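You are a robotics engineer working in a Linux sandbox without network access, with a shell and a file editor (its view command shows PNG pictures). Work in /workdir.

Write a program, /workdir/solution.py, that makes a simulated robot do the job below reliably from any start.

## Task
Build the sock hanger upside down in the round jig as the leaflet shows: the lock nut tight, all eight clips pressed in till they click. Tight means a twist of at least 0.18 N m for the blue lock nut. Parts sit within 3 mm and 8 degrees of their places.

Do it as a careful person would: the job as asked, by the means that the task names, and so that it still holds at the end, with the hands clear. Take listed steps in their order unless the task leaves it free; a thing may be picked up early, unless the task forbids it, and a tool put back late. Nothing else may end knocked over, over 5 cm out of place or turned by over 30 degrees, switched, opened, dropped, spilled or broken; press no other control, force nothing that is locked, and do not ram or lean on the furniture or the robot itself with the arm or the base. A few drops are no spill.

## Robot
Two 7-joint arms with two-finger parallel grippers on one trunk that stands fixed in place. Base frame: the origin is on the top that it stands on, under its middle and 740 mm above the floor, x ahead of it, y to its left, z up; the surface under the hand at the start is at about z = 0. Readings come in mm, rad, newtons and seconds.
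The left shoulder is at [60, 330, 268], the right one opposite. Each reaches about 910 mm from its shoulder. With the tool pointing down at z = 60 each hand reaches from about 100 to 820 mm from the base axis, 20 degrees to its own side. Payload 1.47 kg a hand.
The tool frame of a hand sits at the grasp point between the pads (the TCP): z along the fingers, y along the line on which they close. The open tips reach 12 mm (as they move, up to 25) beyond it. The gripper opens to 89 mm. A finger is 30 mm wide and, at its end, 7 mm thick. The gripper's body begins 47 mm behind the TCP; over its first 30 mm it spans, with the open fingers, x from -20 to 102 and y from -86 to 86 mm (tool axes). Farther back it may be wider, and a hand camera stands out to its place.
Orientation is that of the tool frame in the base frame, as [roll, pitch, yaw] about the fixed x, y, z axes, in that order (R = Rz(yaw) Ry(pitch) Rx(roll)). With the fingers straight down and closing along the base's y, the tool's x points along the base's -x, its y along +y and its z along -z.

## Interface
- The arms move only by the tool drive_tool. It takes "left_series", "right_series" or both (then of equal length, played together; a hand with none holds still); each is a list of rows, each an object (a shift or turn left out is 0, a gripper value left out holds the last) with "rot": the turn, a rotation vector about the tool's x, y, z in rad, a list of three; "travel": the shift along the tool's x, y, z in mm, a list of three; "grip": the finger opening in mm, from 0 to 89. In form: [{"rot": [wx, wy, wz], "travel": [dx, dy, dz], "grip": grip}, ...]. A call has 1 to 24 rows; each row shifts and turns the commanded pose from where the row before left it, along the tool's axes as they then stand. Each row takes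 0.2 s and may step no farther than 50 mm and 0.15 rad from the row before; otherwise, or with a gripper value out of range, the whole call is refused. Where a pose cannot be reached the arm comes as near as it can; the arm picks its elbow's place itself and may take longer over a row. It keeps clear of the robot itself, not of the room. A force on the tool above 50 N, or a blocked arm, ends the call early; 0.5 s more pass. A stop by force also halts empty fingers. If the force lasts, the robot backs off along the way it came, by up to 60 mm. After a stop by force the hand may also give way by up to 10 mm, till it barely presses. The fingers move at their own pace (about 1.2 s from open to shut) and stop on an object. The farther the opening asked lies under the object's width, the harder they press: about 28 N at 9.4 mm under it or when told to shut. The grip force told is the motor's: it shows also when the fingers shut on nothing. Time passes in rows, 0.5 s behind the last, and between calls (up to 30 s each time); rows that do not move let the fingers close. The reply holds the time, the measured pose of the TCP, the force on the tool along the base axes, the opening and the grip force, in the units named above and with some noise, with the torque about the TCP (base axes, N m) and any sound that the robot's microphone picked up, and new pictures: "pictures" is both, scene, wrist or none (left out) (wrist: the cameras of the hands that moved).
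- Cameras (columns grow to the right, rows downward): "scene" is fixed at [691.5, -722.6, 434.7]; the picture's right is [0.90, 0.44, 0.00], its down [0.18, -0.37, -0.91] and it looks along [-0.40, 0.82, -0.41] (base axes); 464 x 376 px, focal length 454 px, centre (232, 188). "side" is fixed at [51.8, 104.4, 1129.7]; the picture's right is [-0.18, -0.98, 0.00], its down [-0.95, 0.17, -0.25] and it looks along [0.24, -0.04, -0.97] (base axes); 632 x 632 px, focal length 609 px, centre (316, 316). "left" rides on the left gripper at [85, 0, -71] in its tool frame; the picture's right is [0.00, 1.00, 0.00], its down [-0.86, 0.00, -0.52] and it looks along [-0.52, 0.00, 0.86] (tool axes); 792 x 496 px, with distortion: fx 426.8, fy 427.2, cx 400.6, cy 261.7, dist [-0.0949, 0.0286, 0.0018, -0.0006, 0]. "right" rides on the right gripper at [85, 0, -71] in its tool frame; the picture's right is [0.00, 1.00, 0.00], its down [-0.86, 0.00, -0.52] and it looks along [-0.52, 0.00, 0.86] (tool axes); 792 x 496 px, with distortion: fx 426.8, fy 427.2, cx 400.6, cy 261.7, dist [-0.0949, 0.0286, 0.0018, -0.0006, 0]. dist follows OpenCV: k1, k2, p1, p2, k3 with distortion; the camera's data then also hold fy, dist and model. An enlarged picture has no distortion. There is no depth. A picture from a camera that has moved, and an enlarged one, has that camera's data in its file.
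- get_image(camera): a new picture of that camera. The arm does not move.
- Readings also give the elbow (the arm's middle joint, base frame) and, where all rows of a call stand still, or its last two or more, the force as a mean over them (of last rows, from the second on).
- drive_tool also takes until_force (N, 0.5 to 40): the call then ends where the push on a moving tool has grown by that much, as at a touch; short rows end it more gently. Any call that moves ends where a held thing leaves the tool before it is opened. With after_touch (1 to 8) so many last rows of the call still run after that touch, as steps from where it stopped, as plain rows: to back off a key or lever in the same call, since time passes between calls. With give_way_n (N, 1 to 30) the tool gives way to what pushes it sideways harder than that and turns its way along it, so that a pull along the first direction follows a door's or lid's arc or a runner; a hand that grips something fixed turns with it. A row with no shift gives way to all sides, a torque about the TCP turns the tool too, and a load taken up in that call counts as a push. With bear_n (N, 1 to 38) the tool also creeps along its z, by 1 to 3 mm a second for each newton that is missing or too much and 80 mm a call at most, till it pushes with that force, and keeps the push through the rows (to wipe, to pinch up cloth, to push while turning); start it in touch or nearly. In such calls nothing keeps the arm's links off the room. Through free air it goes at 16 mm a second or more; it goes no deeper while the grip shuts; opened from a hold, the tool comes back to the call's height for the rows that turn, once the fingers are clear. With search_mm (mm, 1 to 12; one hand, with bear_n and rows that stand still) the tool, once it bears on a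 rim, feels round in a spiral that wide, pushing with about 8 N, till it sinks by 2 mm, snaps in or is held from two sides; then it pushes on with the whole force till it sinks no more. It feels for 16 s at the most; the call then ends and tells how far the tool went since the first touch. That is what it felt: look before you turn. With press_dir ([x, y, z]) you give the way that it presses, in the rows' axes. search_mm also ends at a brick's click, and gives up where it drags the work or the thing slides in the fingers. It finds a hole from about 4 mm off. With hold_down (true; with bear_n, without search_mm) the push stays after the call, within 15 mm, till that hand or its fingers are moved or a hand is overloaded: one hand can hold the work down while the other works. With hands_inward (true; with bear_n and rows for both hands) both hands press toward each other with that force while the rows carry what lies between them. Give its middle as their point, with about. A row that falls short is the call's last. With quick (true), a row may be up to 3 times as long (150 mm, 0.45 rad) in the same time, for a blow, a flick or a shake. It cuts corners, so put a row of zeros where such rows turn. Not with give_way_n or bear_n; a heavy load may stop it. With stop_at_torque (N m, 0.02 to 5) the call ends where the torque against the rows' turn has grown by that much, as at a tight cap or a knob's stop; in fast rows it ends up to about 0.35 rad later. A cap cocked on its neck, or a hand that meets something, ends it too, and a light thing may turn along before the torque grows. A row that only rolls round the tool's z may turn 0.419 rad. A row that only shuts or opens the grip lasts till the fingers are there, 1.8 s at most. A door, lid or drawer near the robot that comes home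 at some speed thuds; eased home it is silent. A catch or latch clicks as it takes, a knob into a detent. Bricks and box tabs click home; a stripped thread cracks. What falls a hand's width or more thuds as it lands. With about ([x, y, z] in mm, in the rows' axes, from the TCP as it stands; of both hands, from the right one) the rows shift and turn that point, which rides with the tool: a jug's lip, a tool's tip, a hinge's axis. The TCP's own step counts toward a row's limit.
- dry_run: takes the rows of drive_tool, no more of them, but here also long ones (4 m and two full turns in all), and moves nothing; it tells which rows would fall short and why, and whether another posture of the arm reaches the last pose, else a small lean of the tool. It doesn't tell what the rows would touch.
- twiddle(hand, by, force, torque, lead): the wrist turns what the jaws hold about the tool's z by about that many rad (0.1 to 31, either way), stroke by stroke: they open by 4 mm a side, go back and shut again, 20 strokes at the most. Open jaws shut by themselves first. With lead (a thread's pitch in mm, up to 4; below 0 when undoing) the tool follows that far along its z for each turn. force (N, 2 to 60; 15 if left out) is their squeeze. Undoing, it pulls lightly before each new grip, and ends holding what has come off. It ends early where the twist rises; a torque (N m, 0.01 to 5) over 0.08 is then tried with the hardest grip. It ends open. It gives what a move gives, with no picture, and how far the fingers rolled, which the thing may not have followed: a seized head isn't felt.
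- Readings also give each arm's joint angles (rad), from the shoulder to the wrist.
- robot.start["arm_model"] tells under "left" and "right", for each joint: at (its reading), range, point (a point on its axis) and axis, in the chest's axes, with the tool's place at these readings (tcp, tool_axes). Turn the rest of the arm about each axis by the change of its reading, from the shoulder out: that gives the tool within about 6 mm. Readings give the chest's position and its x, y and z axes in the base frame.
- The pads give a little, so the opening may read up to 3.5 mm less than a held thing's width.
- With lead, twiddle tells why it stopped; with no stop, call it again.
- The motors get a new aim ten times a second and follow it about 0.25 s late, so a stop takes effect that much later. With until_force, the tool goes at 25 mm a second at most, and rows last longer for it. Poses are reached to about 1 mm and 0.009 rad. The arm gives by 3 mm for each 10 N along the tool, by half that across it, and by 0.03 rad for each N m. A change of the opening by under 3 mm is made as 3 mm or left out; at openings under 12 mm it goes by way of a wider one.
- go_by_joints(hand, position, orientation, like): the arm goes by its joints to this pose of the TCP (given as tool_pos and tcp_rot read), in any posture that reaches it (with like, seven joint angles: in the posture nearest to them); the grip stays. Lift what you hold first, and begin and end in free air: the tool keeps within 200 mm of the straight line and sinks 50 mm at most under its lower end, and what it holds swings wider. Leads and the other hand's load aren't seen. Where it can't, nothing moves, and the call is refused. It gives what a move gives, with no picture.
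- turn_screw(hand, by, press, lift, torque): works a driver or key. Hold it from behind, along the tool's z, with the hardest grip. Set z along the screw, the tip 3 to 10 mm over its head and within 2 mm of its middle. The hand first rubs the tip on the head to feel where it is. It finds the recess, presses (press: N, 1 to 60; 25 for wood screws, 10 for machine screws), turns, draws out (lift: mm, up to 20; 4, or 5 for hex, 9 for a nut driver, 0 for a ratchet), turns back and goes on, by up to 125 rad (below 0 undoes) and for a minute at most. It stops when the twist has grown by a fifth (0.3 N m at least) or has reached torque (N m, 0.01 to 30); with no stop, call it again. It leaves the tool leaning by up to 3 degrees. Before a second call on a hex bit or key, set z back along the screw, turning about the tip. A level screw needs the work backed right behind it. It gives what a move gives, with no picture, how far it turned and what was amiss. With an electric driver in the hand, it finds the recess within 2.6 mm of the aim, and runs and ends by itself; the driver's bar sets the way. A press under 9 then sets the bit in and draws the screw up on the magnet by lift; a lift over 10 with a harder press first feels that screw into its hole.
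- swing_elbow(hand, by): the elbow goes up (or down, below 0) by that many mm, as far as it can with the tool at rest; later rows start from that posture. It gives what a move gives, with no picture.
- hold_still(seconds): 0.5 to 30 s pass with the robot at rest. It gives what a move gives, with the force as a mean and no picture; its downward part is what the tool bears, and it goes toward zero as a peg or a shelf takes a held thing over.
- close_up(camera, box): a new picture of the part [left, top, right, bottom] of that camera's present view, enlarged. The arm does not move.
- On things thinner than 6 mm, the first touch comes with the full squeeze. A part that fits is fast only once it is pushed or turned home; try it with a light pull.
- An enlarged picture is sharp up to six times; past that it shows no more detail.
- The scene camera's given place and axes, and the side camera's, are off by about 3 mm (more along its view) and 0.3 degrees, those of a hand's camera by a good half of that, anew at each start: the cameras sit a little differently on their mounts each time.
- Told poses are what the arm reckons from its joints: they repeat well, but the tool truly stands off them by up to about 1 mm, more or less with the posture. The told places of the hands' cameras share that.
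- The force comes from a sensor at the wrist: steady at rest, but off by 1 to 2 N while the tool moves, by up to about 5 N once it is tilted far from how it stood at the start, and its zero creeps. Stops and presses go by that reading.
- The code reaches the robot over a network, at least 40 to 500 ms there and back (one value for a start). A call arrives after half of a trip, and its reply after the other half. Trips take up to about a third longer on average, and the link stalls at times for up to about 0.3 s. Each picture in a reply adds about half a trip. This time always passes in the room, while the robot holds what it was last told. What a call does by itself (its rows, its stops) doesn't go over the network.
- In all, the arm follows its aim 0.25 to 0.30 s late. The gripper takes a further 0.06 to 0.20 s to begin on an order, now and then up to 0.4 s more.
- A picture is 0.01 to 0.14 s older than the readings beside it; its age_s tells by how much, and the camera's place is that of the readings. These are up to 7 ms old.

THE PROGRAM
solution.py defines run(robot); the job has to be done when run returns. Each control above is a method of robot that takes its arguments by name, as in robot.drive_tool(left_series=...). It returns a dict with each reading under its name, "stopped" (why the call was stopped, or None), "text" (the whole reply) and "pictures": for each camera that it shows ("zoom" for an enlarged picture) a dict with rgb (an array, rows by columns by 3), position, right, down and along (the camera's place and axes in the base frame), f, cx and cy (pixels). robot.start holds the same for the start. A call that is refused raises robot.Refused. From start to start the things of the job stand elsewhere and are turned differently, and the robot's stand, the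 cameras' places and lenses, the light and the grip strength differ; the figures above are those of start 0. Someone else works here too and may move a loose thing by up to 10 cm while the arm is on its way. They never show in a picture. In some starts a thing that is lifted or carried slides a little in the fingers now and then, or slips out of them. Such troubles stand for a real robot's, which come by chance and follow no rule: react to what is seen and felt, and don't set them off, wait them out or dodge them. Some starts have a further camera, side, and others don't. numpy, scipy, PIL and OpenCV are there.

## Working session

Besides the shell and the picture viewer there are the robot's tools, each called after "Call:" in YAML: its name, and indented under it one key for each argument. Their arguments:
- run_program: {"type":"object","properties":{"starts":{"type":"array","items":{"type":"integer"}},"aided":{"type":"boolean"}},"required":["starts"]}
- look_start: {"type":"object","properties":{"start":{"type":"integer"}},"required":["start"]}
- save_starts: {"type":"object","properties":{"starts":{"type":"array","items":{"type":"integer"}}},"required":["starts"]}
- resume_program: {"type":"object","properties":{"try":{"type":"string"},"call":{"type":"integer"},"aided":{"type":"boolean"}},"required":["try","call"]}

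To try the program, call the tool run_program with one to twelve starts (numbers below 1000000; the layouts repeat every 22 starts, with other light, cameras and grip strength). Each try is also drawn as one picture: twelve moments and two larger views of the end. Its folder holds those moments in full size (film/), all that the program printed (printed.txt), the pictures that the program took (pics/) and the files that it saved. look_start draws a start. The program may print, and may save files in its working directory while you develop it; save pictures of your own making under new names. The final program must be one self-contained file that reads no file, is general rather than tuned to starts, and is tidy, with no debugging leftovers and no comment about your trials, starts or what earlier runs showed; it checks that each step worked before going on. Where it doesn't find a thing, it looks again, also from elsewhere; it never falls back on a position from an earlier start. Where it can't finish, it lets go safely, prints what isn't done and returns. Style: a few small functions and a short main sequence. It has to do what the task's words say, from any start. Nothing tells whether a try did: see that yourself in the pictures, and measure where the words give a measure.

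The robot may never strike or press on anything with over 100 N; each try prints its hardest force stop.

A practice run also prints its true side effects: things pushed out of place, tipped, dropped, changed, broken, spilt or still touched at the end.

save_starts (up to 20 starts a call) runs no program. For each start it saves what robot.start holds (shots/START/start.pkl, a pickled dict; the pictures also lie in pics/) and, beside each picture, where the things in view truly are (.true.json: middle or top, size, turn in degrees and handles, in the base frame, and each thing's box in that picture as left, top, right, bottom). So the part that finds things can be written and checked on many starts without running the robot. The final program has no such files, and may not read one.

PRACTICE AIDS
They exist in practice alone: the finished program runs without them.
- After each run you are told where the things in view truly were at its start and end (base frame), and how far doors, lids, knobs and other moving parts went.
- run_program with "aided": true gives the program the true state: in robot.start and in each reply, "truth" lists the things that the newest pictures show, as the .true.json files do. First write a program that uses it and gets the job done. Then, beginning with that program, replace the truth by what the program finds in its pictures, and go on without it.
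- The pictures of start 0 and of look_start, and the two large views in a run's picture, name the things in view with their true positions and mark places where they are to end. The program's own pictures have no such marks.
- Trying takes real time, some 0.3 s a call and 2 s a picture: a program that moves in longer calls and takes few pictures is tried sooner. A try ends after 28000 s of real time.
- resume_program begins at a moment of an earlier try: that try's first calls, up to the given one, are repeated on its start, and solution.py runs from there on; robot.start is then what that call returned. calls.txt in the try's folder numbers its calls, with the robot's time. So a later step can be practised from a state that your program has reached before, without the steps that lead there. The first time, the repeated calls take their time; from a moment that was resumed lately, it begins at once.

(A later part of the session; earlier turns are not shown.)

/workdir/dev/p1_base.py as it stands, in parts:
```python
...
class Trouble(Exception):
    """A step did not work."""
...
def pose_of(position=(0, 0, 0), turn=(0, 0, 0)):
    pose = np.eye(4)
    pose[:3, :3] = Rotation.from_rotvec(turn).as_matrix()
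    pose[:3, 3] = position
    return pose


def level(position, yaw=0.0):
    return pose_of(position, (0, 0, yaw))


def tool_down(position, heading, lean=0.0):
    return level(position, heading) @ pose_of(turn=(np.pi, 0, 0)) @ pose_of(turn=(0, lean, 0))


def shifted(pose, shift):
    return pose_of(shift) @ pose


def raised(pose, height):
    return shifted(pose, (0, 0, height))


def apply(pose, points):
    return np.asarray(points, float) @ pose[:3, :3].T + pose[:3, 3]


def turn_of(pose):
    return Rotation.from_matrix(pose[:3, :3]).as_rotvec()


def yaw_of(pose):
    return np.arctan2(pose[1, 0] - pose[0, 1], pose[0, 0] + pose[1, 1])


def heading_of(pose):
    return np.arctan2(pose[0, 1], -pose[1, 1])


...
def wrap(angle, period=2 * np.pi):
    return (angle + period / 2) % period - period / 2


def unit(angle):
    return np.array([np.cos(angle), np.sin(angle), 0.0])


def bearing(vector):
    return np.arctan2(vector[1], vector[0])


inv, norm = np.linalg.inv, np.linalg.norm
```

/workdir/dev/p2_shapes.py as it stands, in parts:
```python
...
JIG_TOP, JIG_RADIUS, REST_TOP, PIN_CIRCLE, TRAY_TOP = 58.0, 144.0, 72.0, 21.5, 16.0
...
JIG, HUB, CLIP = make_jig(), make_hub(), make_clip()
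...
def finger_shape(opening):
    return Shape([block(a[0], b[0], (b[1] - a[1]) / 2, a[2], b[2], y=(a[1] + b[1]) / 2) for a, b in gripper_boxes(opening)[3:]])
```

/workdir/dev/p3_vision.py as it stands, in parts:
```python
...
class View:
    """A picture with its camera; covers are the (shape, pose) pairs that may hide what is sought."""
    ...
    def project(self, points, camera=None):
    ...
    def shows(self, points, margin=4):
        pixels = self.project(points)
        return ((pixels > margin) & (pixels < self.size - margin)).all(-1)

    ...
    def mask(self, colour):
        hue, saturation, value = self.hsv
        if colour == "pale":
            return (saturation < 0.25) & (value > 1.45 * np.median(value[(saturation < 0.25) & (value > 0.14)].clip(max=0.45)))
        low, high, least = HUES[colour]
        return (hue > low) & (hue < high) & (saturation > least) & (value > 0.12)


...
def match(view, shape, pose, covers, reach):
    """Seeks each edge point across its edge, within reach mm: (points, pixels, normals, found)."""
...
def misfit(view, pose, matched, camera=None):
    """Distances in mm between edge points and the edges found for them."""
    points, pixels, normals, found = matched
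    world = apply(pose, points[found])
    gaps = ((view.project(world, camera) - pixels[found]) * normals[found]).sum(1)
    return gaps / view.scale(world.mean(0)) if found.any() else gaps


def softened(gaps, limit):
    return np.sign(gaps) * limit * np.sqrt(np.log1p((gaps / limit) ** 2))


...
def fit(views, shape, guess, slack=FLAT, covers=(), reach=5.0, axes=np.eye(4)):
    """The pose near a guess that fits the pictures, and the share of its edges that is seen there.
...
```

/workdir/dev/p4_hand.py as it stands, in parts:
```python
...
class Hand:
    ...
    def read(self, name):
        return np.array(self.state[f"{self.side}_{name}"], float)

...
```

```bash
cd /workdir; cat dev/p3_vision.py dev/p4_hand.py; cat dev/vt.py; cat /tmp/t.py
```

```text
# ---------------------------------------------------------------- seeing

CONTRASTS = {"teal": (-1, 1, 0), "orange": (1, -1.1, -0.2), "blue": (-1, 0, 1), "yellow": (-0.3, 1, -1.1),
             "pale": (-0.3, 0, 1), "wood": (1, 0, -1), "light": (0.4, 0.4, 0.4), "dark": (-0.4, -0.4, -0.4)}
HUES = {"teal": (150, 200, 0.3), "orange": (8, 33, 0.58), "blue": (205, 245, 0.35), "yellow": (40, 66, 0.62),
        "wood": (24, 52, 0.27)}


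class View:
    """A picture with its camera; covers are the (shape, pose) pairs that may hide what is sought."""

    def __init__(self, picture, error=np.zeros(6), gains=1.0, offset=(0, 0, 0)):
        self.lens, self.covers = picture, []
        self.rgb = (picture["rgb"] * gains).astype(np.float32)
        axes = Rotation.from_matrix(np.array([picture[k] for k in ("right", "down", "along")]).T)
        self.told = pose_of(picture["position"] + np.array(offset), axes.as_rotvec())
        self.pose = self.told @ pose_of(error[:3], error[3:])
        self.size = np.array(self.rgb.shape[1::-1])
        self.focal = np.array([picture["f"], picture.get("fy", picture["f"])])
        self.centre = np.array([picture["cx"], picture["cy"]]) - 0.5
        self.dist = np.array(picture.get("dist", np.zeros(5)), float)

    def project(self, points, camera=None):
        x, y, z = apply(inv(self.pose if camera is None else camera), points).T
        x, y = (x / z.clip(1)).clip(-1.6, 1.6), (y / z.clip(1)).clip(-1.6, 1.6)
        k1, k2, p1, p2, k3 = self.dist
        r = x * x + y * y
        gain = 1 + r * (k1 + r * (k2 + r * k3))
        bent = (x * gain + 2 * p1 * x * y + p2 * (r + 2 * x * x), y * gain + p1 * (r + 2 * y * y) + 2 * p2 * x * y)
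        return np.stack(bent, -1) * self.focal + self.centre

    def on_level(self, pixels, z):
        flat = (np.reshape(pixels, (-1, 1, 2)) - self.centre) / self.focal
        flat = cv2.undistortPoints(flat, np.eye(3), self.dist)[:, 0]
        rays = np.c_[flat, np.ones(len(flat))] @ self.pose[:3, :3].T
        return (self.pose[:3, 3] + rays * (z - self.pose[2, 3]) / rays[:, 2:].clip(max=-0.02)).squeeze()

    def scale(self, point):
        """Pixels per mm at a point."""
        return self.focal[0] / max(apply(inv(self.pose), point)[2], 1)

    def shows(self, points, margin=4):
        pixels = self.project(points)
        return ((pixels > margin) & (pixels < self.size - margin)).all(-1)

    def uncovered(self, points, covers):
        free = self.shows(points)
        for shape, pose in covers:
            back = inv(pose)
            eye, local = apply(back, self.pose[:3, 3]), apply(back, points)
            for solid in shape.solids:
                free &= ~solid.hides(eye, local, grow=0.8, reach=0.985)
        return free

    @cached_property
    def hsv(self):
        return cv2.split(cv2.cvtColor(cv2.GaussianBlur(self.rgb, (0, 0), 0.8) / 255, cv2.COLOR_RGB2HSV))

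    def mask(self, colour):
        hue, saturation, value = self.hsv
        if colour == "pale":
            return (saturation < 0.25) & (value > 1.45 * np.median(value[(saturation < 0.25) & (value > 0.14)].clip(max=0.45)))
        low, high, least = HUES[colour]
        return (hue > low) & (hue < high) & (saturation > least) & (value > 0.12)


def strung(corners, pixels, spacing):
    """Points and directions along a polyline, evenly spaced in the picture."""
    way = np.r_[0, np.cumsum(norm(np.diff(pixels, axis=0), axis=1))]
    count = int(np.clip(way[-1] / spacing, 8, 90))
    at = (np.arange(count) + 0.5) / count * way[-1]
    leg = np.clip(np.searchsorted(way, at) - 1, 0, len(corners) - 2)
    along = corners[leg + 1] - corners[leg]
    share = (at - way[leg]) / np.maximum(way[leg + 1] - way[leg], 1e-9)
    return corners[leg] + along * share[:, None], along / norm(along, axis=1, keepdims=True)


def edges(view, shape, pose, covers):
    """The visible edge points of a shape: (points, directions, contrasts), in the shape's frame."""
    eye, spacing = apply(inv(pose), view.pose[:3, 3]), max(2.5, 1.6 * view.scale(apply(pose, shape.middle)))
    found = []
    for solid in (s for s in shape.solids if s.colour):
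        pixels = view.project(apply(pose, solid.vertices))
        hull = cv2.convexHull(pixels.astype(np.float32), clockwise=True, returnPoints=False).ravel()
        hull = np.r_[hull, hull[0]]
        points, along = strung(solid.vertices[hull], pixels[hull], spacing)
        free = np.ones(len(points), bool)
        for other in (s for s in shape.solids if s is not solid):
            alike = other.colour == solid.colour
            free &= ~other.hides(eye, points, grow=0.15 if alike else -0.15, reach=9.0 if alike else 1.0)
        found.append((points[free], along[free], [solid.colour] * free.sum()))
    for corners, colour in shape.rims:
        points, along = strung(corners, view.project(apply(pose, corners)), spacing)
        free = points[:, 2] < eye[2]
        for solid in shape.solids:
            free &= ~solid.hides(eye, points, grow=-0.3)
        found.append((points[free], along[free], [colour] * free.sum()))
    points, along, colours = (np.concatenate(column) for column in zip(*found))
    free = view.uncovered(apply(pose, points), view.covers + list(covers))
    return points[free], along[free], colours[free]


def match(view, shape, pose, covers, reach):
    """Seeks each edge point across its edge, within reach mm: (points, pixels, normals, found)."""
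    points, along, colours = edges(view, shape, pose, covers)
    if len(points) == 0:
        return points, points[:, :2], points[:, :2], np.zeros(0, bool)
    pixels = view.project(apply(pose, points))
    tangents = view.project(apply(pose, points + 0.1 * along)) - pixels
    tangents /= norm(tangents, axis=1, keepdims=True) + 1e-9
    normals = tangents[:, ::-1] * (-1, 1)
    span = np.ceil(max(2.0, reach * view.scale(apply(pose, shape.middle))))
    steps = np.arange(-span - 3, span + 3.1, 0.5)
    grid = (pixels[:, None] + normals[:, None] * steps[:, None]).astype(np.float32)
    profile = sum(cv2.remap(view.rgb, grid + np.float32(k * tangents[:, None]), None, cv2.INTER_LINEAR,
                            borderMode=cv2.BORDER_REPLICATE) for k in (-1, 0, 1)) / 3
    slopes = gaussian_filter1d(profile, 1.8, axis=1, order=1) * 2
    weights = np.array([CONTRASTS.get(colour, (0, 0, 0)) for colour in colours])
    fall = np.where((colours == "any")[:, None], norm(slopes, axis=2) / 2, -np.einsum("nsc,nc->ns", slopes, weights))
    best = np.argmax((fall * np.exp(-0.7 * (steps / span) ** 2))[:, 6:-6], axis=1) + 6
    rows = np.arange(len(points))
    for _ in range(2):
        best += np.argmax([fall[rows, best + k] for k in (-1, 0, 1)], axis=0) - 1
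    before, peak, after = (fall[rows, best + k] for k in (-1, 0, 1))
    found = (peak > 2.0) & (peak >= before) & (peak >= after)
    offsets = steps[best] + 0.25 * ((before - after) / np.minimum(before - 2 * peak + after, -1e-6)).clip(-2, 2)
    return points, pixels + normals * offsets[:, None], normals, found


def misfit(view, pose, matched, camera=None):
    """Distances in mm between edge points and the edges found for them."""
    points, pixels, normals, found = matched
    world = apply(pose, points[found])
    gaps = ((view.project(world, camera) - pixels[found]) * normals[found]).sum(1)
    return gaps / view.scale(world.mean(0)) if found.any() else gaps


def softened(gaps, limit):
    return np.sign(gaps) * limit * np.sqrt(np.log1p((gaps / limit) ** 2))


FLAT = (20, 20, 0.3, 0.002, 0.002, 1.0)
FREE = (20, 20, 20, 1.0, 1.0, 1.0)


def fit(views, shape, guess, slack=FLAT, covers=(), reach=5.0, axes=np.eye(4)):
    """The pose near a guess that fits the pictures, and the share of its edges that is seen there.

    slack tells how far it may shift along and turn about the given axes, at the shape's middle.
    """
    pivot, slack = axes.copy(), np.array(slack)
    pivot[:3, 3] = apply(guess, shape.middle)
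    held = inv(pivot) @ guess

    def pose_at(change):
        return pivot @ pose_of(change[:3] * slack[:3], change[3:] * slack[3:]) @ held

    change = np.zeros(6)
    for span in np.r_[reach, np.geomspace(reach, 0.8, 4)]:
        matches = [match(view, shape, pose_at(change), covers, span) for view in views]
        if sum(m[3].sum() for m in matches) < 8:
            return guess, 0.0

        def errors(trial):
            gaps = np.concatenate([misfit(view, pose_at(trial), m) for view, m in zip(views, matches)])
            return np.r_[softened(gaps, span / 3), trial * 0.7]
        change = least_squares(errors, change, method="lm", max_nfev=60).x
    pose, limit = pose_at(change), max(0.35, 0.7 / views[0].scale(pivot[:3, 3]))
    good = sum((abs(misfit(view, pose, m)) < limit).sum() for view, m in zip(views, matches))
    return pose, good / max(sum(len(m[0]) for m in matches), 20)


def silhouette(view, shape, pose, corner, size):
    canvas = np.zeros(size[::-1], np.uint8)
    for solid in (s for s in shape.solids if s.colour):
        pixels = (view.project(apply(pose, solid.vertices)) - corner) * 8
        cv2.fillConvexPoly(canvas, cv2.convexHull(pixels.astype(np.int32)), 1, shift=3)
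    return canvas.astype(np.float32)


def likeliest(view, shape, stances, mask, pixel, wander):
    """For each stance, the level poses near a pixel whose silhouettes are most like the mask."""
    results = []
    for stance, folds in stances:
        middle = apply(stance, shape.middle)
        centre = view.on_level(pixel, middle[2])
        half = int(shape.radius * view.scale(centre) * 1.35) + 5
        pixel = np.round(pixel).astype(int)
        patch = cv2.getRectSubPix(mask, (2 * (half + wander) + 1,) * 2, tuple(map(float, pixel)))
        border, trials = np.ones((2 * int(1.5 * view.scale(centre)) + 3,) * 2), []
        for yaw in np.arange(0, 2 * np.pi / folds - 0.01, np.pi / 24):
            pose = level((*centre[:2], 0), yaw) @ pose_of((-middle[0], -middle[1], 0)) @ stance
            stencil = silhouette(view, shape, pose, pixel - half, (2 * half + 1,) * 2)
            overlap = cv2.matchTemplate(patch, 1.6 * stencil - 0.6 * cv2.dilate(stencil, border), cv2.TM_CCORR)
            _, most, _, at = cv2.minMaxLoc(overlap)
            trials.append((most / max(stencil.sum(), 1), shifted(pose, view.on_level(pixel + at - wander, middle[2]) - centre)))
        scores = np.array([score for score, _ in trials])
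        results += [t for t, peak in zip(trials, (scores >= np.roll(scores, 1)) & (scores >= np.roll(scores, -1))) if peak]
    return sorted(results, key=lambda result: -result[0])[:4]


def spot(view, shape, colour, stances, where, covers=(), least=0.55):
    """All things of one shape in a picture, among the places that pass where: [(pose, score)]."""
    mask, things = view.mask(colour).astype(np.float32), []
    count, labels, stats, centres = cv2.connectedComponentsWithStats(mask.astype(np.uint8))
    height = apply(stances[0][0], shape.middle)[2]
    for label in range(1, count):
        centre, blob = view.on_level(centres[label], height), labels == label
        area = silhouette(view, shape, shifted(stances[0][0], centre - apply(stances[0][0], shape.middle)),
                          0, tuple(view.size)).sum() if stats[label, 4] > 40 and where(centre) else 0
        while 0.35 * area < blob.sum() < 6 * area:
            pixels = np.argwhere(blob)[:, ::-1]
            wander = int(np.ptp(pixels, axis=0).max() * (0.5 if len(pixels) > 1.3 * area else 0.35)) + 2
            guesses = likeliest(view, shape, stances, mask, pixels.mean(0), wander)
            fits = [fit([view], shape, pose, covers=covers, reach=4) for share, pose in guesses if share > 0.3]
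            pose, score = max(fits, key=lambda f: f[1], default=(None, 0))
            if score < least:
                break
            things.append((pose, score))
            taken = cv2.dilate(silhouette(view, shape, pose, 0, tuple(view.size)), np.ones((5, 5))) > 0
            if not (blob & taken).any():
                break
            blob &= ~taken
    return things


# ---------------------------------------------------------------- the hands

class Hand:
    def __init__(self, robot, side):
        self.robot, self.side, self.state = robot, side, robot.start
        self.sign = 1 if side == "left" else -1
        self.shoulder = np.array(robot.start["arm_model"][side]["point"][0])
        self.camera_error = np.zeros(6)
        picture = robot.start["pictures"][side]
        self.lens = picture
        self.mount = inv(self.pose) @ View(picture).told

    def read(self, name):
        return np.array(self.state[f"{self.side}_{name}"], float)

    @property
    def pose(self):
        return pose_of(self.read("tool_pos"), Rotation.from_euler("xyz", self.read("tcp_rot")).as_rotvec())

    @property
    def width(self):
        return float(self.read("gripper_width"))

    def call(self, control, **arguments):
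        self.state = getattr(self.robot, control)(**arguments)
        return self.state

    def drive(self, rows, **options):
        for first in range(0, len(rows), 24):
            reply = self.call("drive_tool", **{self.side + "_series": rows[first:first + 24]}, **options)
            if reply["stopped"]:
                break
        return reply

    def twist(self, pose):
        """How far the wrist is turned from the middle of its range at this pose."""
        return wrap(heading_of(pose) - bearing(pose[:3, 3] - self.shoulder))

    def rows_to(self, goal, step):
        """Rows along the straight line, with the wrist turning through the middle of its range."""
        start = self.pose
        joint = self.sign * self.read("joint angles")[6]
        swing = wrap(bearing(goal[:3, 3] - self.shoulder) - bearing(start[:3, 3] - self.shoulder))
        roll = self.twist(goal) - joint - wrap(self.twist(start) - joint) + swing
        lean = turn_of(inv(level((0, 0, 0), roll) @ start) @ goal)
        shift = goal[:3, 3] - start[:3, 3]
        count = int(np.ceil(max(norm(shift) / step, (abs(roll) + norm(lean)) / 0.145, 1)))
        way = [shifted(start, shift * t) for t in np.linspace(0, 1, count + 1)]
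        for k, pose in enumerate(way):
            pose[:3, :3] = (level((0, 0, 0), roll * k / count) @ start @ pose_of(turn=lean * k / count))[:3, :3]
        steps = [inv(a) @ b for a, b in zip(way, way[1:])]
        return [{"travel": s[:3, 3].tolist(), "rot": turn_of(s).tolist()} for s in steps]

    def move(self, goal, step=45, grip=None, **options):
        rows = self.rows_to(goal, step)
        if grip is not None:
            rows[0]["grip"] = grip
        return self.drive(rows, **options)

    def grip(self, opening):
        return self.drive([{"grip": opening}])
import pickle,json,glob,time,sys
for f in ('p1_base','p2_shapes','p3_vision'): exec(open('/workdir/dev/%s.py'%f).read())
np.set_printoptions(precision=2,suppress=True,linewidth=150)
def draw(view,items,im=None,covers=()):
    im=view.lens['rgb'][:,:,::-1].copy() if im is None else im
    for shape,pose in items:
        m=match(view,shape,pose,covers,.8); g=np.full(len(m[0]),9.); g[m[3]]=abs(misfit(view,pose,m))
        for u,e in zip(view.project(apply(pose,m[0])),g): cv2.circle(im,tuple(np.int32(u*16)),12,(0,255,0) if e<.4 else (0,0,255),-1,16,4)
    return im
exec(open('/workdir/dev/vt.py').read())
ims=[]
for i in (0,1,6,8,9,17):
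    s=pickle.load(open(f'/workdir/shots/{i}/start.pkl','rb'))
    for h in ('left','right'):
        v=View(s['pictures'][h]); hue,sat,val=v.hsv
        g=np.median(v.rgb[(sat<.25)&(val>.14)&(val<.45)],0); v=View(s['pictures'][h],gains=g[1]/g*(1.04,1,.96))
        v.covers=[(finger_shape(89),pose_of(s[h+'_tool_pos'],Rotation.from_euler('xyz',s[h+'_tcp_rot']).as_rotvec()))]
        items=[];t=time.time()
        for nm,sh,c,z in [('teal',ARMS['teal'],'teal',0),('or',ARMS['orange'],'orange',0),('nut',NUT,'blue',0),('hub',HUB,'pale',0),('hook',STAND,'pale',58),('clip',CLIP,'yellow',16)]:
            for p,sc in spot(v,sh,c,[(level((0,0,z)),sh.folds)],lambda c:abs(c[1])<620 and c[0]<680,least=.35):
                items.append((sh,p)); print(i,h[0],nm,apply(p,sh.middle)[:2].round(),round(np.degrees(yaw_of(p))),round(sc,2),end=' | ')
        print(round(time.time()-t,1))
        ims.append(draw(v,items)[:330])
cv2.imwrite('/tmp/a.png',np.vstack([np.hstack(ims[r:r+2]) for r in range(0,6,2)]))
```

View /workdir/start0/pics/000_scene.png

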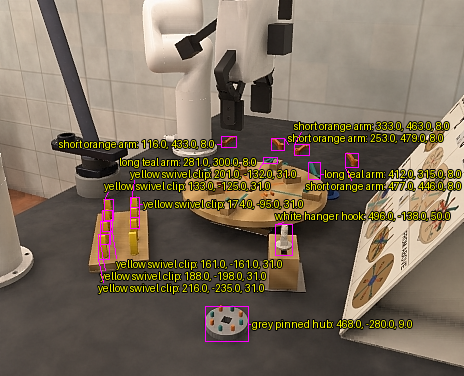

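View /workdir/start0/pics/000_side.png

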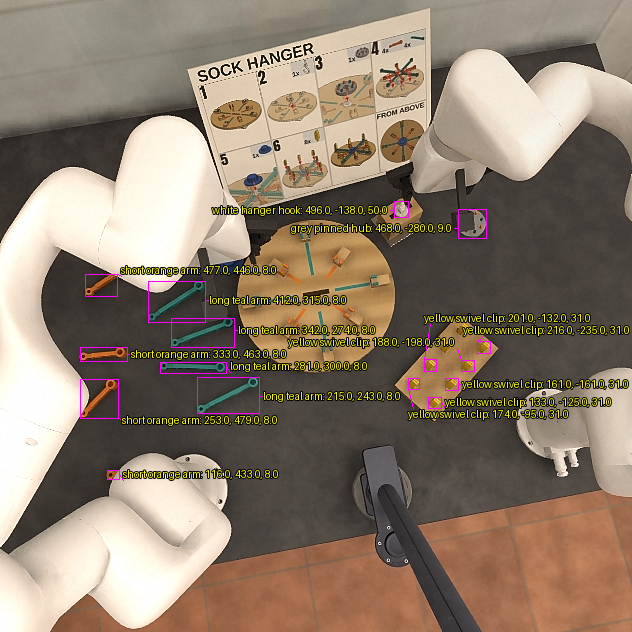

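```bash
cd /workdir; cat dev/dbg0.py dev/mont.py; ls runs/003_start0 runs/005_start0 shots/0 shots/0/pics; cat shots/0/pics/000_scene.true.json | head -c 2500; python3 -c "
import pickle
s=pickle.load(open('shots/0/start.pkl','rb'))
print(s.keys()); print(s['arm_model']['left']); 
for i in range(20):
    s=pickle.load(open(f'shots/{i}/start.pkl','rb')); print(i, list(s['pictures']), s['left_tool_pos'], s['right_tool_pos'], s['left_tcp_rot'], s['right_tcp_rot'], s['chest position'])
"
```

```text
import pickle
class View:
    def __init__(s,p):
        s.told=np.eye(4); s.told[:3,:3]=np.array([p['right'],p['down'],p['along']]).T; s.told[:3,3]=p['position']
def keep(name,p):
    cv2.imwrite(name+'.png',p['rgb'][:,:,::-1]); pickle.dump(p,open(name+'.pkl','wb'))
def st(h,t=''):
    print(t,h.side,h.state['time_s'],h.read('tool_pos'),h.read('tcp_rot'),'F',h.read('ft_force'),'T',h.read('torque'),'w',h.width,h.read('grasp_force'),'J',np.round(h.read('joint angles'),2),h.state['stopped'] or '')
def zoomat(h,P,half,name):
    v=apply(inv(h.pose@h.mount),P); u=400+427*v[0]/v[2]; w=262+427*v[1]/v[2]; k=half*427/v[2]
    p=h.robot.close_up(camera=h.side,box=[int(x) for x in [max(0,u-k*1.59),max(0,w-k),min(792,u+k*1.59),min(496,w+k)]])['pictures']['zoom']
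    p['tool']=h.pose; p['width']=h.width
    print('mount',(inv(h.pose)@View(p).told)[:3,3].round(2)); keep(name,p)
def view(h,P,dist,heading,lean=0):
    T=tool_down((0,0,0),heading,lean); c=T@h.mount
    h.move(shifted(T,np.array(P)-c[:3,3]-dist*c[:3,2])); st(h,'view')
def touch(h,z,f=3):
    g=h.pose.copy(); g[2,3]=z; h.move(g,step=2,until_force=f); st(h,'touch')
import sys,cv2,numpy as np
out=sys.argv[1]; cols=int(sys.argv[2]); H=int(sys.argv[3]); fs=sys.argv[4:]
ims=[cv2.imread(f) for f in fs]
ims=[cv2.resize(i,(int(i.shape[1]*H/i.shape[0]),H),interpolation=cv2.INTER_AREA) for i in ims]
for i,f in zip(ims,fs): cv2.putText(i,f.split('/')[-1][:-4],(4,14),0,0.5,(0,255,0),1)
W=max(i.shape[1] for i in ims)
ims=[np.pad(i,((0,0),(0,W-i.shape[1]),(0,0))) for i in ims]
while len(ims)%cols: ims.append(ims[0]*0)
cv2.imwrite(out,np.vstack([np.hstack(ims[r:r+cols]) for r in range(0,len(ims),cols)]))
runs/003_start0:
calls.txt
film
film.png
fing0.pkl
fing0.png
fing15.pkl
fing15.png
fing30.pkl
fing30.png
fing60.pkl
fing60.png
fing8.pkl
fing8.png
fing89.pkl
fing89.png
jl0.pkl
jl0.png
jl1.pkl
jl1.png
jl2.pkl
jl2.png
jl3.pkl
jl3.png
jl4.pkl
jl4.png
jl5.pkl
jl5.png
jlz0.pkl
jlz0.png
jlz1.pkl
jlz1.png
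jlz2.pkl
jlz2.png
jlz3.pkl
jlz3.png
jr0.pkl
jr0.png
jr1.pkl
jr1.png
jr2.pkl
jr2.png
jr3.pkl
jr3.png
jr4.pkl
jr4.png
jr5.pkl
jr5.png
jrz0.pkl
jrz0.png
jrz1.pkl
jrz1.png
jrz2.pkl
jrz2.png
jrz3.pkl
jrz3.png
pics
printed.txt
solution.py

runs/005_start0:
calls.txt
clippre.pkl
clippre.png
clipside0.pkl
clipside0.png
clipside1.pkl
clipside1.png
clipup.pkl
clipup.png
film
film.png
hookside0.pkl
hookside0.png
hookside1.pkl
hookside1.png
nut0.pkl
nut0.png
nut1.pkl
nut1.png
nut2.pkl
nut2.png
nut3.pkl
nut3.png
pics
printed.txt
solution.py

shots/0:
pics
start.pkl

shots/0/pics:
000_left.json
000_left.png
000_left.true.json
000_right.json
000_right.png
000_right.true.json
000_scene.json
000_scene.png
000_scene.true.json
000_side.json
000_side.png
000_side.true.json
{"time_s": 0.0, "things": [{"name": "white hanger hook", "centre": [496.0, -138.0, 50.0], "size": [44.0, 26.0, 91.0], "yaw": -67.0, "tilt": 0, "foot_top_z": [4.0, 96.0], "box": [275, 224, 292, 255]}, {"name": "grey pinned hub", "centre": [468.0, -280.0, 9.0], "size": [59.0, 59.0, 17.0], "yaw": -86.0, "tilt": 0, "foot_top_z": [0.0, 17.0], "box": [205, 306, 248, 341]}, {"name": "long teal arm", "centre": [215.0, 243.0, 8.0], "size": [123.0, 18.0, 15.0], "yaw": -73.0, "tilt": 0, "foot_top_z": [0.0, 15.0]}, {"name": "short orange arm", "centre": [116.0, 433.0, 8.0], "size": [87.0, 18.0, 15.0], "yaw": -85.0, "tilt": 0, "foot_top_z": [0.0, 15.0], "box": [221, 136, 236, 147]}, {"name": "long teal arm", "centre": [281.0, 300.0, 8.0], "size": [123.0, 18.0, 15.0], "yaw": -102.0, "tilt": 0, "foot_top_z": [0.0, 15.0], "box": [263, 157, 277, 163]}, {"name": "short orange arm", "centre": [253.0, 479.0, 8.0], "size": [87.0, 18.0, 15.0], "yaw": -52.0, "tilt": 0, "foot_top_z": [0.0, 15.0], "box": [271, 138, 284, 150]}, {"name": "long teal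 arm", "centre": [342.0, 274.0, 8.0], "size": [123.0, 18.0, 15.0], "yaw": -79.0, "tilt": 0, "foot_top_z": [0.0, 15.0]}, {"name": "short orange arm", "centre": [333.0, 463.0, 8.0], "size": [87.0, 18.0, 15.0], "yaw": -95.0, "tilt": 0, "foot_top_z": [0.0, 15.0], "box": [294, 144, 309, 155]}, {"name": "long teal arm", "centre": [412.0, 315.0, 8.0], "size": [123.0, 18.0, 15.0], "yaw": -66.0, "tilt": 0, "foot_top_z": [0.0, 15.0], "box": [308, 162, 320, 179]}, {"name": "short orange arm", "centre": [477.0, 446.0, 8.0], "size": [87.0, 18.0, 15.0], "yaw": -64.0, "tilt": 0, "foot_top_z": [0.0, 15.0], "box": [345, 153, 358, 167]}, {"name": "yellow swivel clip", "centre": [133.0, -125.0, 31.0], "size": [15.0, 15.0, 50.0], "yaw": -53.0, "tilt": 0, "foot_top_z": [6.0, 56.0], "box": [104, 199, 113, 220]}, {"name": "yellow swivel clip", "centre": [161.0, -161.0, 31.0], "size": [15.0, 15.0, 50.0], "yaw": -53.0, "tilt": 0, "foot_top_z": [6.0, 56.0], "box": [102, 210, 112, 231]}, {"name": "yellow swivel clip", "centre": [188.0, -198.0, 31.0], "size": [15.0, 15.0, 50.0], "yaw": -53.0, "tilt": 0, "foot_top_z": [6.0, 56.0], "box": [100, 221, 110, 244]}, {"name": "yellow swivel clip", "centre": [216.0, -235.0, 31.0], "size": [15.0, 15.0, 50.0], "yaw": -53.0, "tilt": 0, "foot_top_z": [6.0, 56.0], "box": [98, 234, 109, 259]}, {"name": "yellow swivel clip", "centre": [174.0, -95.0, 31.0], "size": [15.0, 15.0, 50.0], "yaw": -53.0, "tilt": 0, "foot_top_z": [6.0, 56.0dict_keys(['stopped', 'text', 'time_s', 'left_tool_pos', 'left_tcp_rot', 'left_ft_force', 'left_torque', 'left_gripper_width', 'left_grasp_force', 'left_joint angles', 'left_elbow', 'right_tool_pos', 'right_tcp_rot', 'right_ft_force', 'right_torque', 'right_gripper_width', 'right_grasp_force', 'right_joint angles', 'right_elbow', 'chest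 position', 'chest axes', 'pictures', 'arm_model'])
{'at': [0.90513, -0.55781, -0.30264, 2.09614, -0.1583, 1.58336, -2.49652], 'range': [[-3.05433, 3.05433], [-2.02458, 2.05949], [-3.05433, 3.05433], [-0.05236, 3.15905], [-3.05433, 3.05433], [-1.65806, 3.10669], [-3.05433, 3.05433]], 'point': [[60.0, 330.0, 0.0], [60.0, 330.0, 0.0], [-35.8, 452.0, 248.6], [2.8, 428.2, 275.2], [283.3, 232.8, 355.6], [283.3, 232.8, 355.6], [343.9, 187.2, 258.6]], 'axis': [[0.0, 0.0, -1.0], [0.7865, 0.6176, 0.0], [0.3269, -0.4163, -0.8484], [0.5945, 0.7885, -0.1578], [-0.7995, 0.6005, -0.0116], [0.6006, 0.7996, -0.0002], [0.0009, -0.0004, 1.0]], 'slides': [False, False, False, False, False, False, False], 'tcp': [343.8, 187.3, 108.8], 'tool_axes': [[-1.0, -0.0009, 0.0009], [-0.0009, 1.0, 0.0004], [-0.0009, 0.0004, -1.0]]}
0 ['scene', 'right', 'left', 'side'] [343.7, 187.3, 376.7] [436.9, -152.5, 268.8] [-3.142, 0.0, -3.14] [-3.14, 0.0, -3.142] [-0.0, -0.1, 268.1]
1 ['scene', 'right', 'left', 'side'] [431.9, 165.3, 295.1] [371.5, -123.8, 328.2] [-3.14, 0.0, 3.142] [3.142, 0.0, -3.14] [0.0, 0.0, 267.8]
2 ['scene', 'right', 'left', 'side'] [383.3, 81.5, 337.3] [321.0, -224.4, 377.5] [-3.141, 0.0, -3.14] [-3.141, 0.0, -3.14] [-0.2, 0.0, 268.0]
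3 ['scene', 'right', 'left', 'side'] [379.1, 97.5, 328.4] [414.5, -206.1, 309.8] [3.142, 0.0, 3.142] [-3.141, 0.002, 3.142] [-0.0, -0.0, 268.0]
4 ['scene', 'right', 'left', 'side'] [497.6, 5.1, 331.6] [357.6, -293.8, 359.0] [-3.142, 0.0, -3.138] [-3.142, 0.0, -3.14] [0.1, 0.1, 268.0]
5 ['scene', 'right', 'left', 'side'] [413.8, 206.9, 275.2] [350.3, -175.3, 334.6] [-3.141, -0.002, -3.142] [-3.141, 0.0, 3.142] [0.2, 0.2, 267.9]
6 ['scene', 'right', 'left', 'side'] [363.2, 146.5, 331.3] [412.5, -208.8, 324.2] [3.141, 0.0, -3.14] [3.14, 0.0, -3.14] [0.0, 0.0, 267.9]
7 ['scene', 'right', 'left', 'side'] [381.0, 93.3, 339.6] [355.1, -296.2, 353.5] [3.141, 0.0, -3.138] [3.141, 0.0, -3.14] [0.1, -0.1, 268.0]
8 ['scene', 'right', 'left', 'side'] [370.1, 127.9, 341.6] [363.4, -145.6, 307.9] [-3.141, 0.0, -3.141] [3.141, 0.0, -3.141] [-0.1, 0.1, 268.0]
9 ['scene', 'right', 'left', 'side'] [353.7, 298.7, 353.8] [387.9, -57.9, 299.8] [3.142, 0.0, -3.141] [3.141, 0.002, 3.14] [0.1, -0.0, 267.9]
10 ['scene', 'right', 'left', 'side'] [433.6, 162.3, 280.6] [365.1, -143.2, 370.8] [-3.14, 0.002, -3.14] [-3.14, 0.0, 3.141] [-0.0, 0.1, 268.0]
11 ['scene', 'right', 'left', 'side'] [345.4, 186.2, 355.1] [355.7, -163.2, 321.0] [-3.14, 0.002, -3.138] [-3.14, 0.0, -3.14] [0.2, -0.1, 267.8]
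12 ['scene', 'right', 'left', 'side'] [470.4, 374.8, 289.4] [386.8, -62.0, 293.5] [-3.141, 0.002, 3.142] [-3.14, -0.002, 3.14] [0.1, -0.1, 267.9]
13 ['scene', 'right', 'left', 'side'] [361.2, 151.0, 359.8] [370.0, -127.9, 372.6] [-3.14, 0.0, -3.14] [-3.14, -0.002, -3.14] [0.0, 0.1, 268.0]
14 ['scene', 'right', 'left', 'side'] [341.6, 312.4, 361.4] [462.3, -23.8, 364.5] [-3.142, 0.0, -3.142] [3.142, 0.0, 3.141] [-0.0, 0.1, 268.0]
15 ['scene', 'right', 'left', 'side'] [462.7, -22.4, 309.0] [68.4, -730.5, 285.8] [3.14, 0.0, -3.14] [3.141, 0.0, 3.14] [0.1, 0.0, 267.9]
16 ['scene', 'right', 'left', 'side'] [440.3, 143.3, 273.5] [411.0, -213.6, 309.9] [-3.142, 0.0, -3.14] [3.142, 0.0, 3.141] [-0.0, 0.0, 267.8]
17 ['scene', 'right', 'left', 'side'] [359.4, 155.8, 340.8] [372.3, -122.2, 325.0] [-3.141, 0.0, -3.14] [-3.141, 0.0, -3.142] [0.0, -0.1, 268.1]
18 ['scene', 'right', 'left', 'side'] [367.6, 134.7, 334.4] [430.4, -252.1, 345.7] [-3.141, 0.0, -3.14] [3.142, 0.0, -3.141] [0.1, 0.1, 268.0]
19 ['scene', 'right', 'left', 'side'] [419.0, 198.4, 273.2] [371.0, -125.5, 370.0] [-3.141, 0.004, 3.14] [-3.142, 0.002, -3.14] [-0.0, -0.0, 268.0]
```

```bash
cd /workdir; cat >> dev/p3_vision.py <<'EOF'


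def white_balance(picture):
    """Gains that make the grey of the table neutral."""
    view = View(picture)
    _, saturation, value = view.hsv
    grey = np.median(view.rgb[(saturation < 0.25) & (value > 0.14) & (value < 0.45)], axis=0)
    return grey[1] / grey * (1.04, 1, 0.96)


def sampled(view, layer, points):
    """A picture layer's values at points in the room; 0.5 where the picture doesn't show them."""
    flat = points.reshape(-1, 3)
    columns, rows = view.project(flat).round().astype(int).clip(0, view.size - 1).T
    return np.where(view.shows(flat, 0), layer[rows, columns], 0.5).reshape(points.shape[:-1]).astype(np.float32)


def spot_jig(view):
    """The jig's pose and its score, from its round wooden top, its stripes and its slot."""
    grid = np.stack(np.meshgrid(np.arange(0, 760, 4.0), np.arange(-460, 540, 4.0), [JIG_TOP]), -1)[:, :, 0]
    radii = 4 * np.hypot(*np.mgrid[-42:43, -42:43])
    disc = np.select([radii < JIG_RADIUS, radii < JIG_RADIUS + 22], [1.0, -1.5])
    wood = cv2.filter2D(sampled(view, view.mask("wood"), grid) - 0.5, -1, disc, borderType=cv2.BORDER_CONSTANT)
    centre = grid.reshape(-1, 3)[wood.argmax()] * (1, 1, 0)
    stripes = np.array([r * unit(k * np.pi / 2) + (0, 0, JIG_TOP) for k in range(4) for r in range(36, 100, 2)])
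    guesses = [level(centre + (x, y, 0), yaw) for x in range(-12, 13, 3) for y in range(-12, 13, 3)
               for yaw in np.radians(np.arange(0, 90, 2))]
    teal = sampled(view, view.mask("teal"), np.array([apply(guess, stripes) for guess in guesses]))
    best = guesses[teal.sum(1).argmax()]
    fits = [fit([view], JIG, best @ level((0, 0, 0), yaw), reach=4) for yaw in (0, np.pi / 2)]
    return max(fits, key=lambda f: f[1])
EOF
cat > /tmp/t2.py <<'EOF'
exec(open('/workdir/dev/vt.py').read())
for i in range(20):
    s=pickle.load(open(f'/workdir/shots/{i}/start.pkl','rb'))
    print(i,end=' ')
    for h in ('left','right','scene','side'):
        v=View(s['pictures'][h],gains=white_balance(s['pictures'][h]))
        t=time.time(); p,sc=spot_jig(v)
        print(h[:2],p[:2,3].round(),round(np.degrees(yaw_of(p))),round(sc,2),end=' | ')
    print(round(time.time()-t,1))
EOF
python3 /tmp/t2.py
```

```text
0 le [364.  54.] 90 1.0 | ri [367.  50.] 90 1.0 | sc [381.  33.] 119 0.16 | si [362.  48.] 90 1.0 | 0.6
1 le [365.  51.] 90 0.99 | ri [362.  51.] 90 1.0 | sc [347.  43.] 77 0.22 | si [367.  51.] 90 1.0 | 0.6
2 le [365.  54.] 90 1.0 | ri [367.  51.] 90 1.0 | sc [368.  50.] 90 0.62 | si [369.  51.] 90 1.0 | 0.6
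3 le [364.  50.] 90 1.0 | ri [363.  51.] 90 0.99 | sc [361.  32.] 103 0.2 | si [368.  48.] 90 1.0 | 0.5
4 le [365. -52.] 0 1.0 | ri [366. -49.] 90 1.0 | sc [373. -60.] 90 0.57 | si [371. -50.] 90 1.0 | 0.5
5 le [314.  50.] 90 0.99 | ri [315.  53.] 90 1.0 | sc [301.  40.] 74 0.18 | si [319.  56.] 90 0.77 | 0.7
6 le [366.  50.] 90 1.0 | ri [430.  25.] 134 0.08 | sc [368.  62.] 1 0.42 | si [367.  55.] 90 1.0 | 0.4
7 le [364. -51.] 90 1.0 | ri [364. -49.] 90 0.99 | sc [371. -53.] 90 0.59 | si [366. -49.] 90 1.0 | 0.5
8 le [362.  47.] 90 1.0 | ri [366.  49.] 90 1.0 | sc [349.  45.] 0 0.2 | si [367.  50.] 90 0.99 | 0.8
9 le [365. 149.] 90 1.0 | ri [365. 152.] 90 1.0 | sc [364. 145.] 91 0.57 | si [363. 149.] 90 0.99 | 1.2
10 le [365.  47.] 90 0.96 | ri [366.  48.] 90 0.99 | sc [366.  59.] 90 0.5 | si [362.  56.] 90 0.71 | 0.6
11 le [370.  53.] 90 0.99 | ri [365.  46.] 90 1.0 | sc [370.  45.] 90 0.65 | si [364.  53.] 90 1.0 | 0.5
12 le [366. 151.] 90 0.99 | ri [365. 147.] 90 0.99 | sc [351. 134.] 64 0.15 | si [365. 150.] 180 0.46 | 0.7
13 le [365.  50.] 90 1.0 | ri [364.  48.] 90 1.0 | sc [367.  24.] 88 0.19 | si [367.  49.] 90 0.97 | 0.5
14 le [364. 150.] 90 1.0 | ri [366. 150.] 90 0.99 | sc [369. 166.] 90 0.53 | si [363. 150.] 90 0.98 | 1.1
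15 le [ 366. -146.] 90 1.0 | ri [ 348. -188.] 0 0.0 | sc [ 365. -145.] 0 0.45 | si [ 363. -151.] 90 1.0 | 0.5
16 le [365.  51.] 90 1.0 | ri [366.  47.] 90 0.99 | sc [347.  65.] 74 0.21 | si [ 394. -287.] 151 0.05 | 0.6
17 le [366.  50.] 90 1.0 | ri [366.  49.] 90 1.0 | sc [347.  -3.] 9 0.16 | si [422. -66.] 4 0.12 | 0.6
18 le [365.  47.] 90 0.99 | ri [362.  49.] 90 1.0 | sc [367.  66.] 0 0.4 | si [365.  45.] 90 1.0 | 0.5
19 le [366.  49.] 90 1.0 | ri [364.  50.] 90 1.0 | sc [366.  57.] 90 0.65 | si [364.  47.] 90 1.0 | 0.5
```

```bash
cd /workdir; cat > dev/p4_hand.py <<'EOF'


# ---------------------------------------------------------------- the hands

class Slip(Trouble):
    """What a hand carried has left its fingers."""


def rows_along(way):
    steps = [inv(a) @ b for a, b in zip(way, way[1:])]
    return [{"travel": step[:3, 3].tolist(), "rot": turn_of(step).tolist()} for step in steps]


class Hand:
    """An arm with its gripper and camera. load is the (thing, pose in the tool frame) that it holds."""

    def __init__(self, robot, side):
        self.robot, self.side, self.state = robot, side, robot.start
        self.sign = 1 if side == "left" else -1
        self.shoulder = np.array(robot.start["arm_model"][side]["point"][0]) * (1, 1, 0)
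        self.lens = robot.start["pictures"][side]
        self.gains, self.camera_error = white_balance(self.lens), np.zeros(6)
        self.mount = inv(self.pose) @ View(self.lens).told
        self.load = self.jig = None

    def read(self, name):
        return np.array(self.state[f"{self.side}_{name}"], float)

    @property
    def pose(self):
        return pose_of(self.read("tool_pos"), Rotation.from_euler("xyz", self.read("tcp_rot")).as_rotvec())

    @property
    def width(self):
        return float(self.read("gripper_width"))

    def call(self, control, **arguments):
        self.state = getattr(self.robot, control)(**arguments)
        return self.state

    def drive(self, rows, **options):
        for first in range(0, len(rows), 24):
            reply = self.call("drive_tool", **{self.side + "_series": rows[first:first + 24]}, **options)
            if reply["stopped"]:
                break
        return reply

    def grip(self, opening):
        return self.drive([{"grip": opening}])

    def twist(self, pose):
        """How far the wrist is turned from the middle of its range at this pose."""
        return wrap(heading_of(pose) - bearing(pose[:3, 3] - self.shoulder))

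    def way(self, start, goal, step, curved=False):
        """Poses on a straight line or a curve round the shoulder; the wrist turns through its middle."""
        here, there = start[:3, 3] - self.shoulder, goal[:3, 3] - self.shoulder
        swing, joint = wrap(bearing(there) - bearing(here)), self.sign * self.read("joint angles")[6]
        roll = self.twist(goal) - joint - wrap(self.twist(start) - joint) + swing
        if not curved:
            roll = wrap(roll)
        lean = turn_of(inv(level((0, 0, 0), roll) @ start) @ goal)
        bend = swing if curved else 0
        there = apply(level((0, 0, 0), -bend), there)
        length = norm(there - here) + abs(bend) * max(norm(here[:2]), norm(there[:2]))
        way = []
        for t in np.linspace(0, 1, int(np.ceil(max(length / step, (abs(roll) + norm(lean)) / 0.145, 1))) + 1):
            way.append(level((0, 0, 0), roll * t) @ start @ pose_of(turn=lean * t))
            way[-1][:3, 3] = self.shoulder + apply(level((0, 0, 0), bend * t), here + (there - here) * t)
        return way

    def move(self, goal, step=40, curved=False, **options):
        return self.drive(rows_along(self.way(self.pose, goal, step, curved)), **options)

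    def travel(self, goal, height):
        """Rises to a clear height, swings over and comes down at the goal."""
        if self.pose[2, 3] < height - 3:
            self.move(raised(self.pose, height - self.pose[2, 3]))
        self.move(raised(goal, max(height - goal[2, 3], 0)), curved=True)
        self.move(goal, step=25)

    def look(self):
        picture = self.drive([{}], pictures="wrist")["pictures"][self.side]
        view = View(picture, self.camera_error, self.gains)
        view.covers = [(finger_shape(self.width), self.pose)]
        return view

    def viewpoint(self, point, distance, heading):
        """The upright tool pose whose camera looks at a point from a distance."""
        tool = tool_down((0, 0, 0), heading)
        camera = tool @ self.mount
        return shifted(tool, point - camera[:3, 3] - distance * camera[:3, 2])

    def park(self):
        self.travel(tool_down((290, 470 * self.sign, 280), 0), 280)
EOF
cat > dev/p5_cell.py <<'EOF'


# ---------------------------------------------------------------- finding the jig

def find_jig(hand):
    """The jig's rough pose, from the first picture that shows it well."""
    view = hand.look()
    for y in (0, 200, -100, None):
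        pose, score = spot_jig(view)
        if score > 0.7:
            return pose
        if y is not None:
            hand.travel(tool_down((450, y * hand.sign, 330), 0), 330)
            view = hand.look()
    raise Trouble("the jig was not found")


def calibrate(hand, jig):
    """Looks at the jig from four sides, and fits its pose together with the camera's mounting error."""
    views, azimuth = [], bearing(jig[:3, 3] - hand.shoulder)
    for twist in (-2.2, -0.75, 0.75, 2.2):
        hand.travel(hand.viewpoint(apply(jig, (0, 0, JIG_TOP)), 235, azimuth + twist), 185)
        views.append(hand.look())
    guesses = [[fit([view], JIG, jig @ level((0, 0, 0), yaw), reach=8) for view in views] for yaw in (0, np.pi / 2)]
    poses = [pose for pose, _ in max(guesses, key=lambda fits: sum(score for _, score in fits))]
    matches = [match(view, JIG, pose, (), 1.5) for view, pose in zip(views, poses)]

    def jig_at(values):
        return poses[0] @ level((values[0], values[1], -poses[0][2, 3] + values[2]), values[3])

    def errors(values):
        mounting = pose_of(values[4:7], values[7:])
        gaps = [misfit(view, jig_at(values), m, view.told @ mounting) for view, m in zip(views, matches)]
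        return np.r_[softened(np.concatenate(gaps), 0.3), values[2], values[4:7] / 5, values[7:] * 60]
    values = least_squares(errors, np.zeros(10), x_scale=[1, 1, 1, 0.01, 1, 1, 1, 0.01, 0.01, 0.01]).x
    hand.jig, hand.camera_error = jig_at(values), values[4:]
    return errors(values)
EOF
cat > dev/s1.py <<'EOF'

import pickle
def keep(name,hand,view):
    p=dict(view.lens); p.update(error=hand.camera_error,gains=hand.gains,tool=hand.pose,width=hand.width,jig=hand.jig)
    pickle.dump(p,open(name+'.pkl','wb'))
def run(robot):
    np.set_printoptions(precision=3,suppress=True,linewidth=200)
    L,R=Hand(robot,'left'),Hand(robot,'right')
    jig=find_jig(L) if L.pose[1,3]>-100 else None
    R.park(); 
    for h in (L,R):
        h.state=h.robot.hold_still(seconds=.5)
        e=calibrate(h,jig)
        print(h.side,h.jig[:3,3],np.degrees(yaw_of(h.jig)),h.camera_error,'rms',e.std(),len(e),h.read('joint angles'))
        y=h.jig[1,3]
        for k,(p,hd) in enumerate([((470,y+h.sign*290,330),0),((300,y+h.sign*420,300),h.sign*1.3),((330,y+h.sign*150,300),-h.sign*1.2)]):
            h.travel(tool_down(p,hd),250); v=h.look(); keep(f'{h.side}{k}',h,v); print(k,h.read('tool_pos'),h.read('joint angles'),h.state['stopped'])
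        h.park()
    print(h.state['text'])
EOF
cat dev/p1_base.py dev/p2_shapes.py dev/p3_vision.py dev/p4_hand.py dev/p5_cell.py dev/s1.py > solution.py
```

```text
(no output)
```

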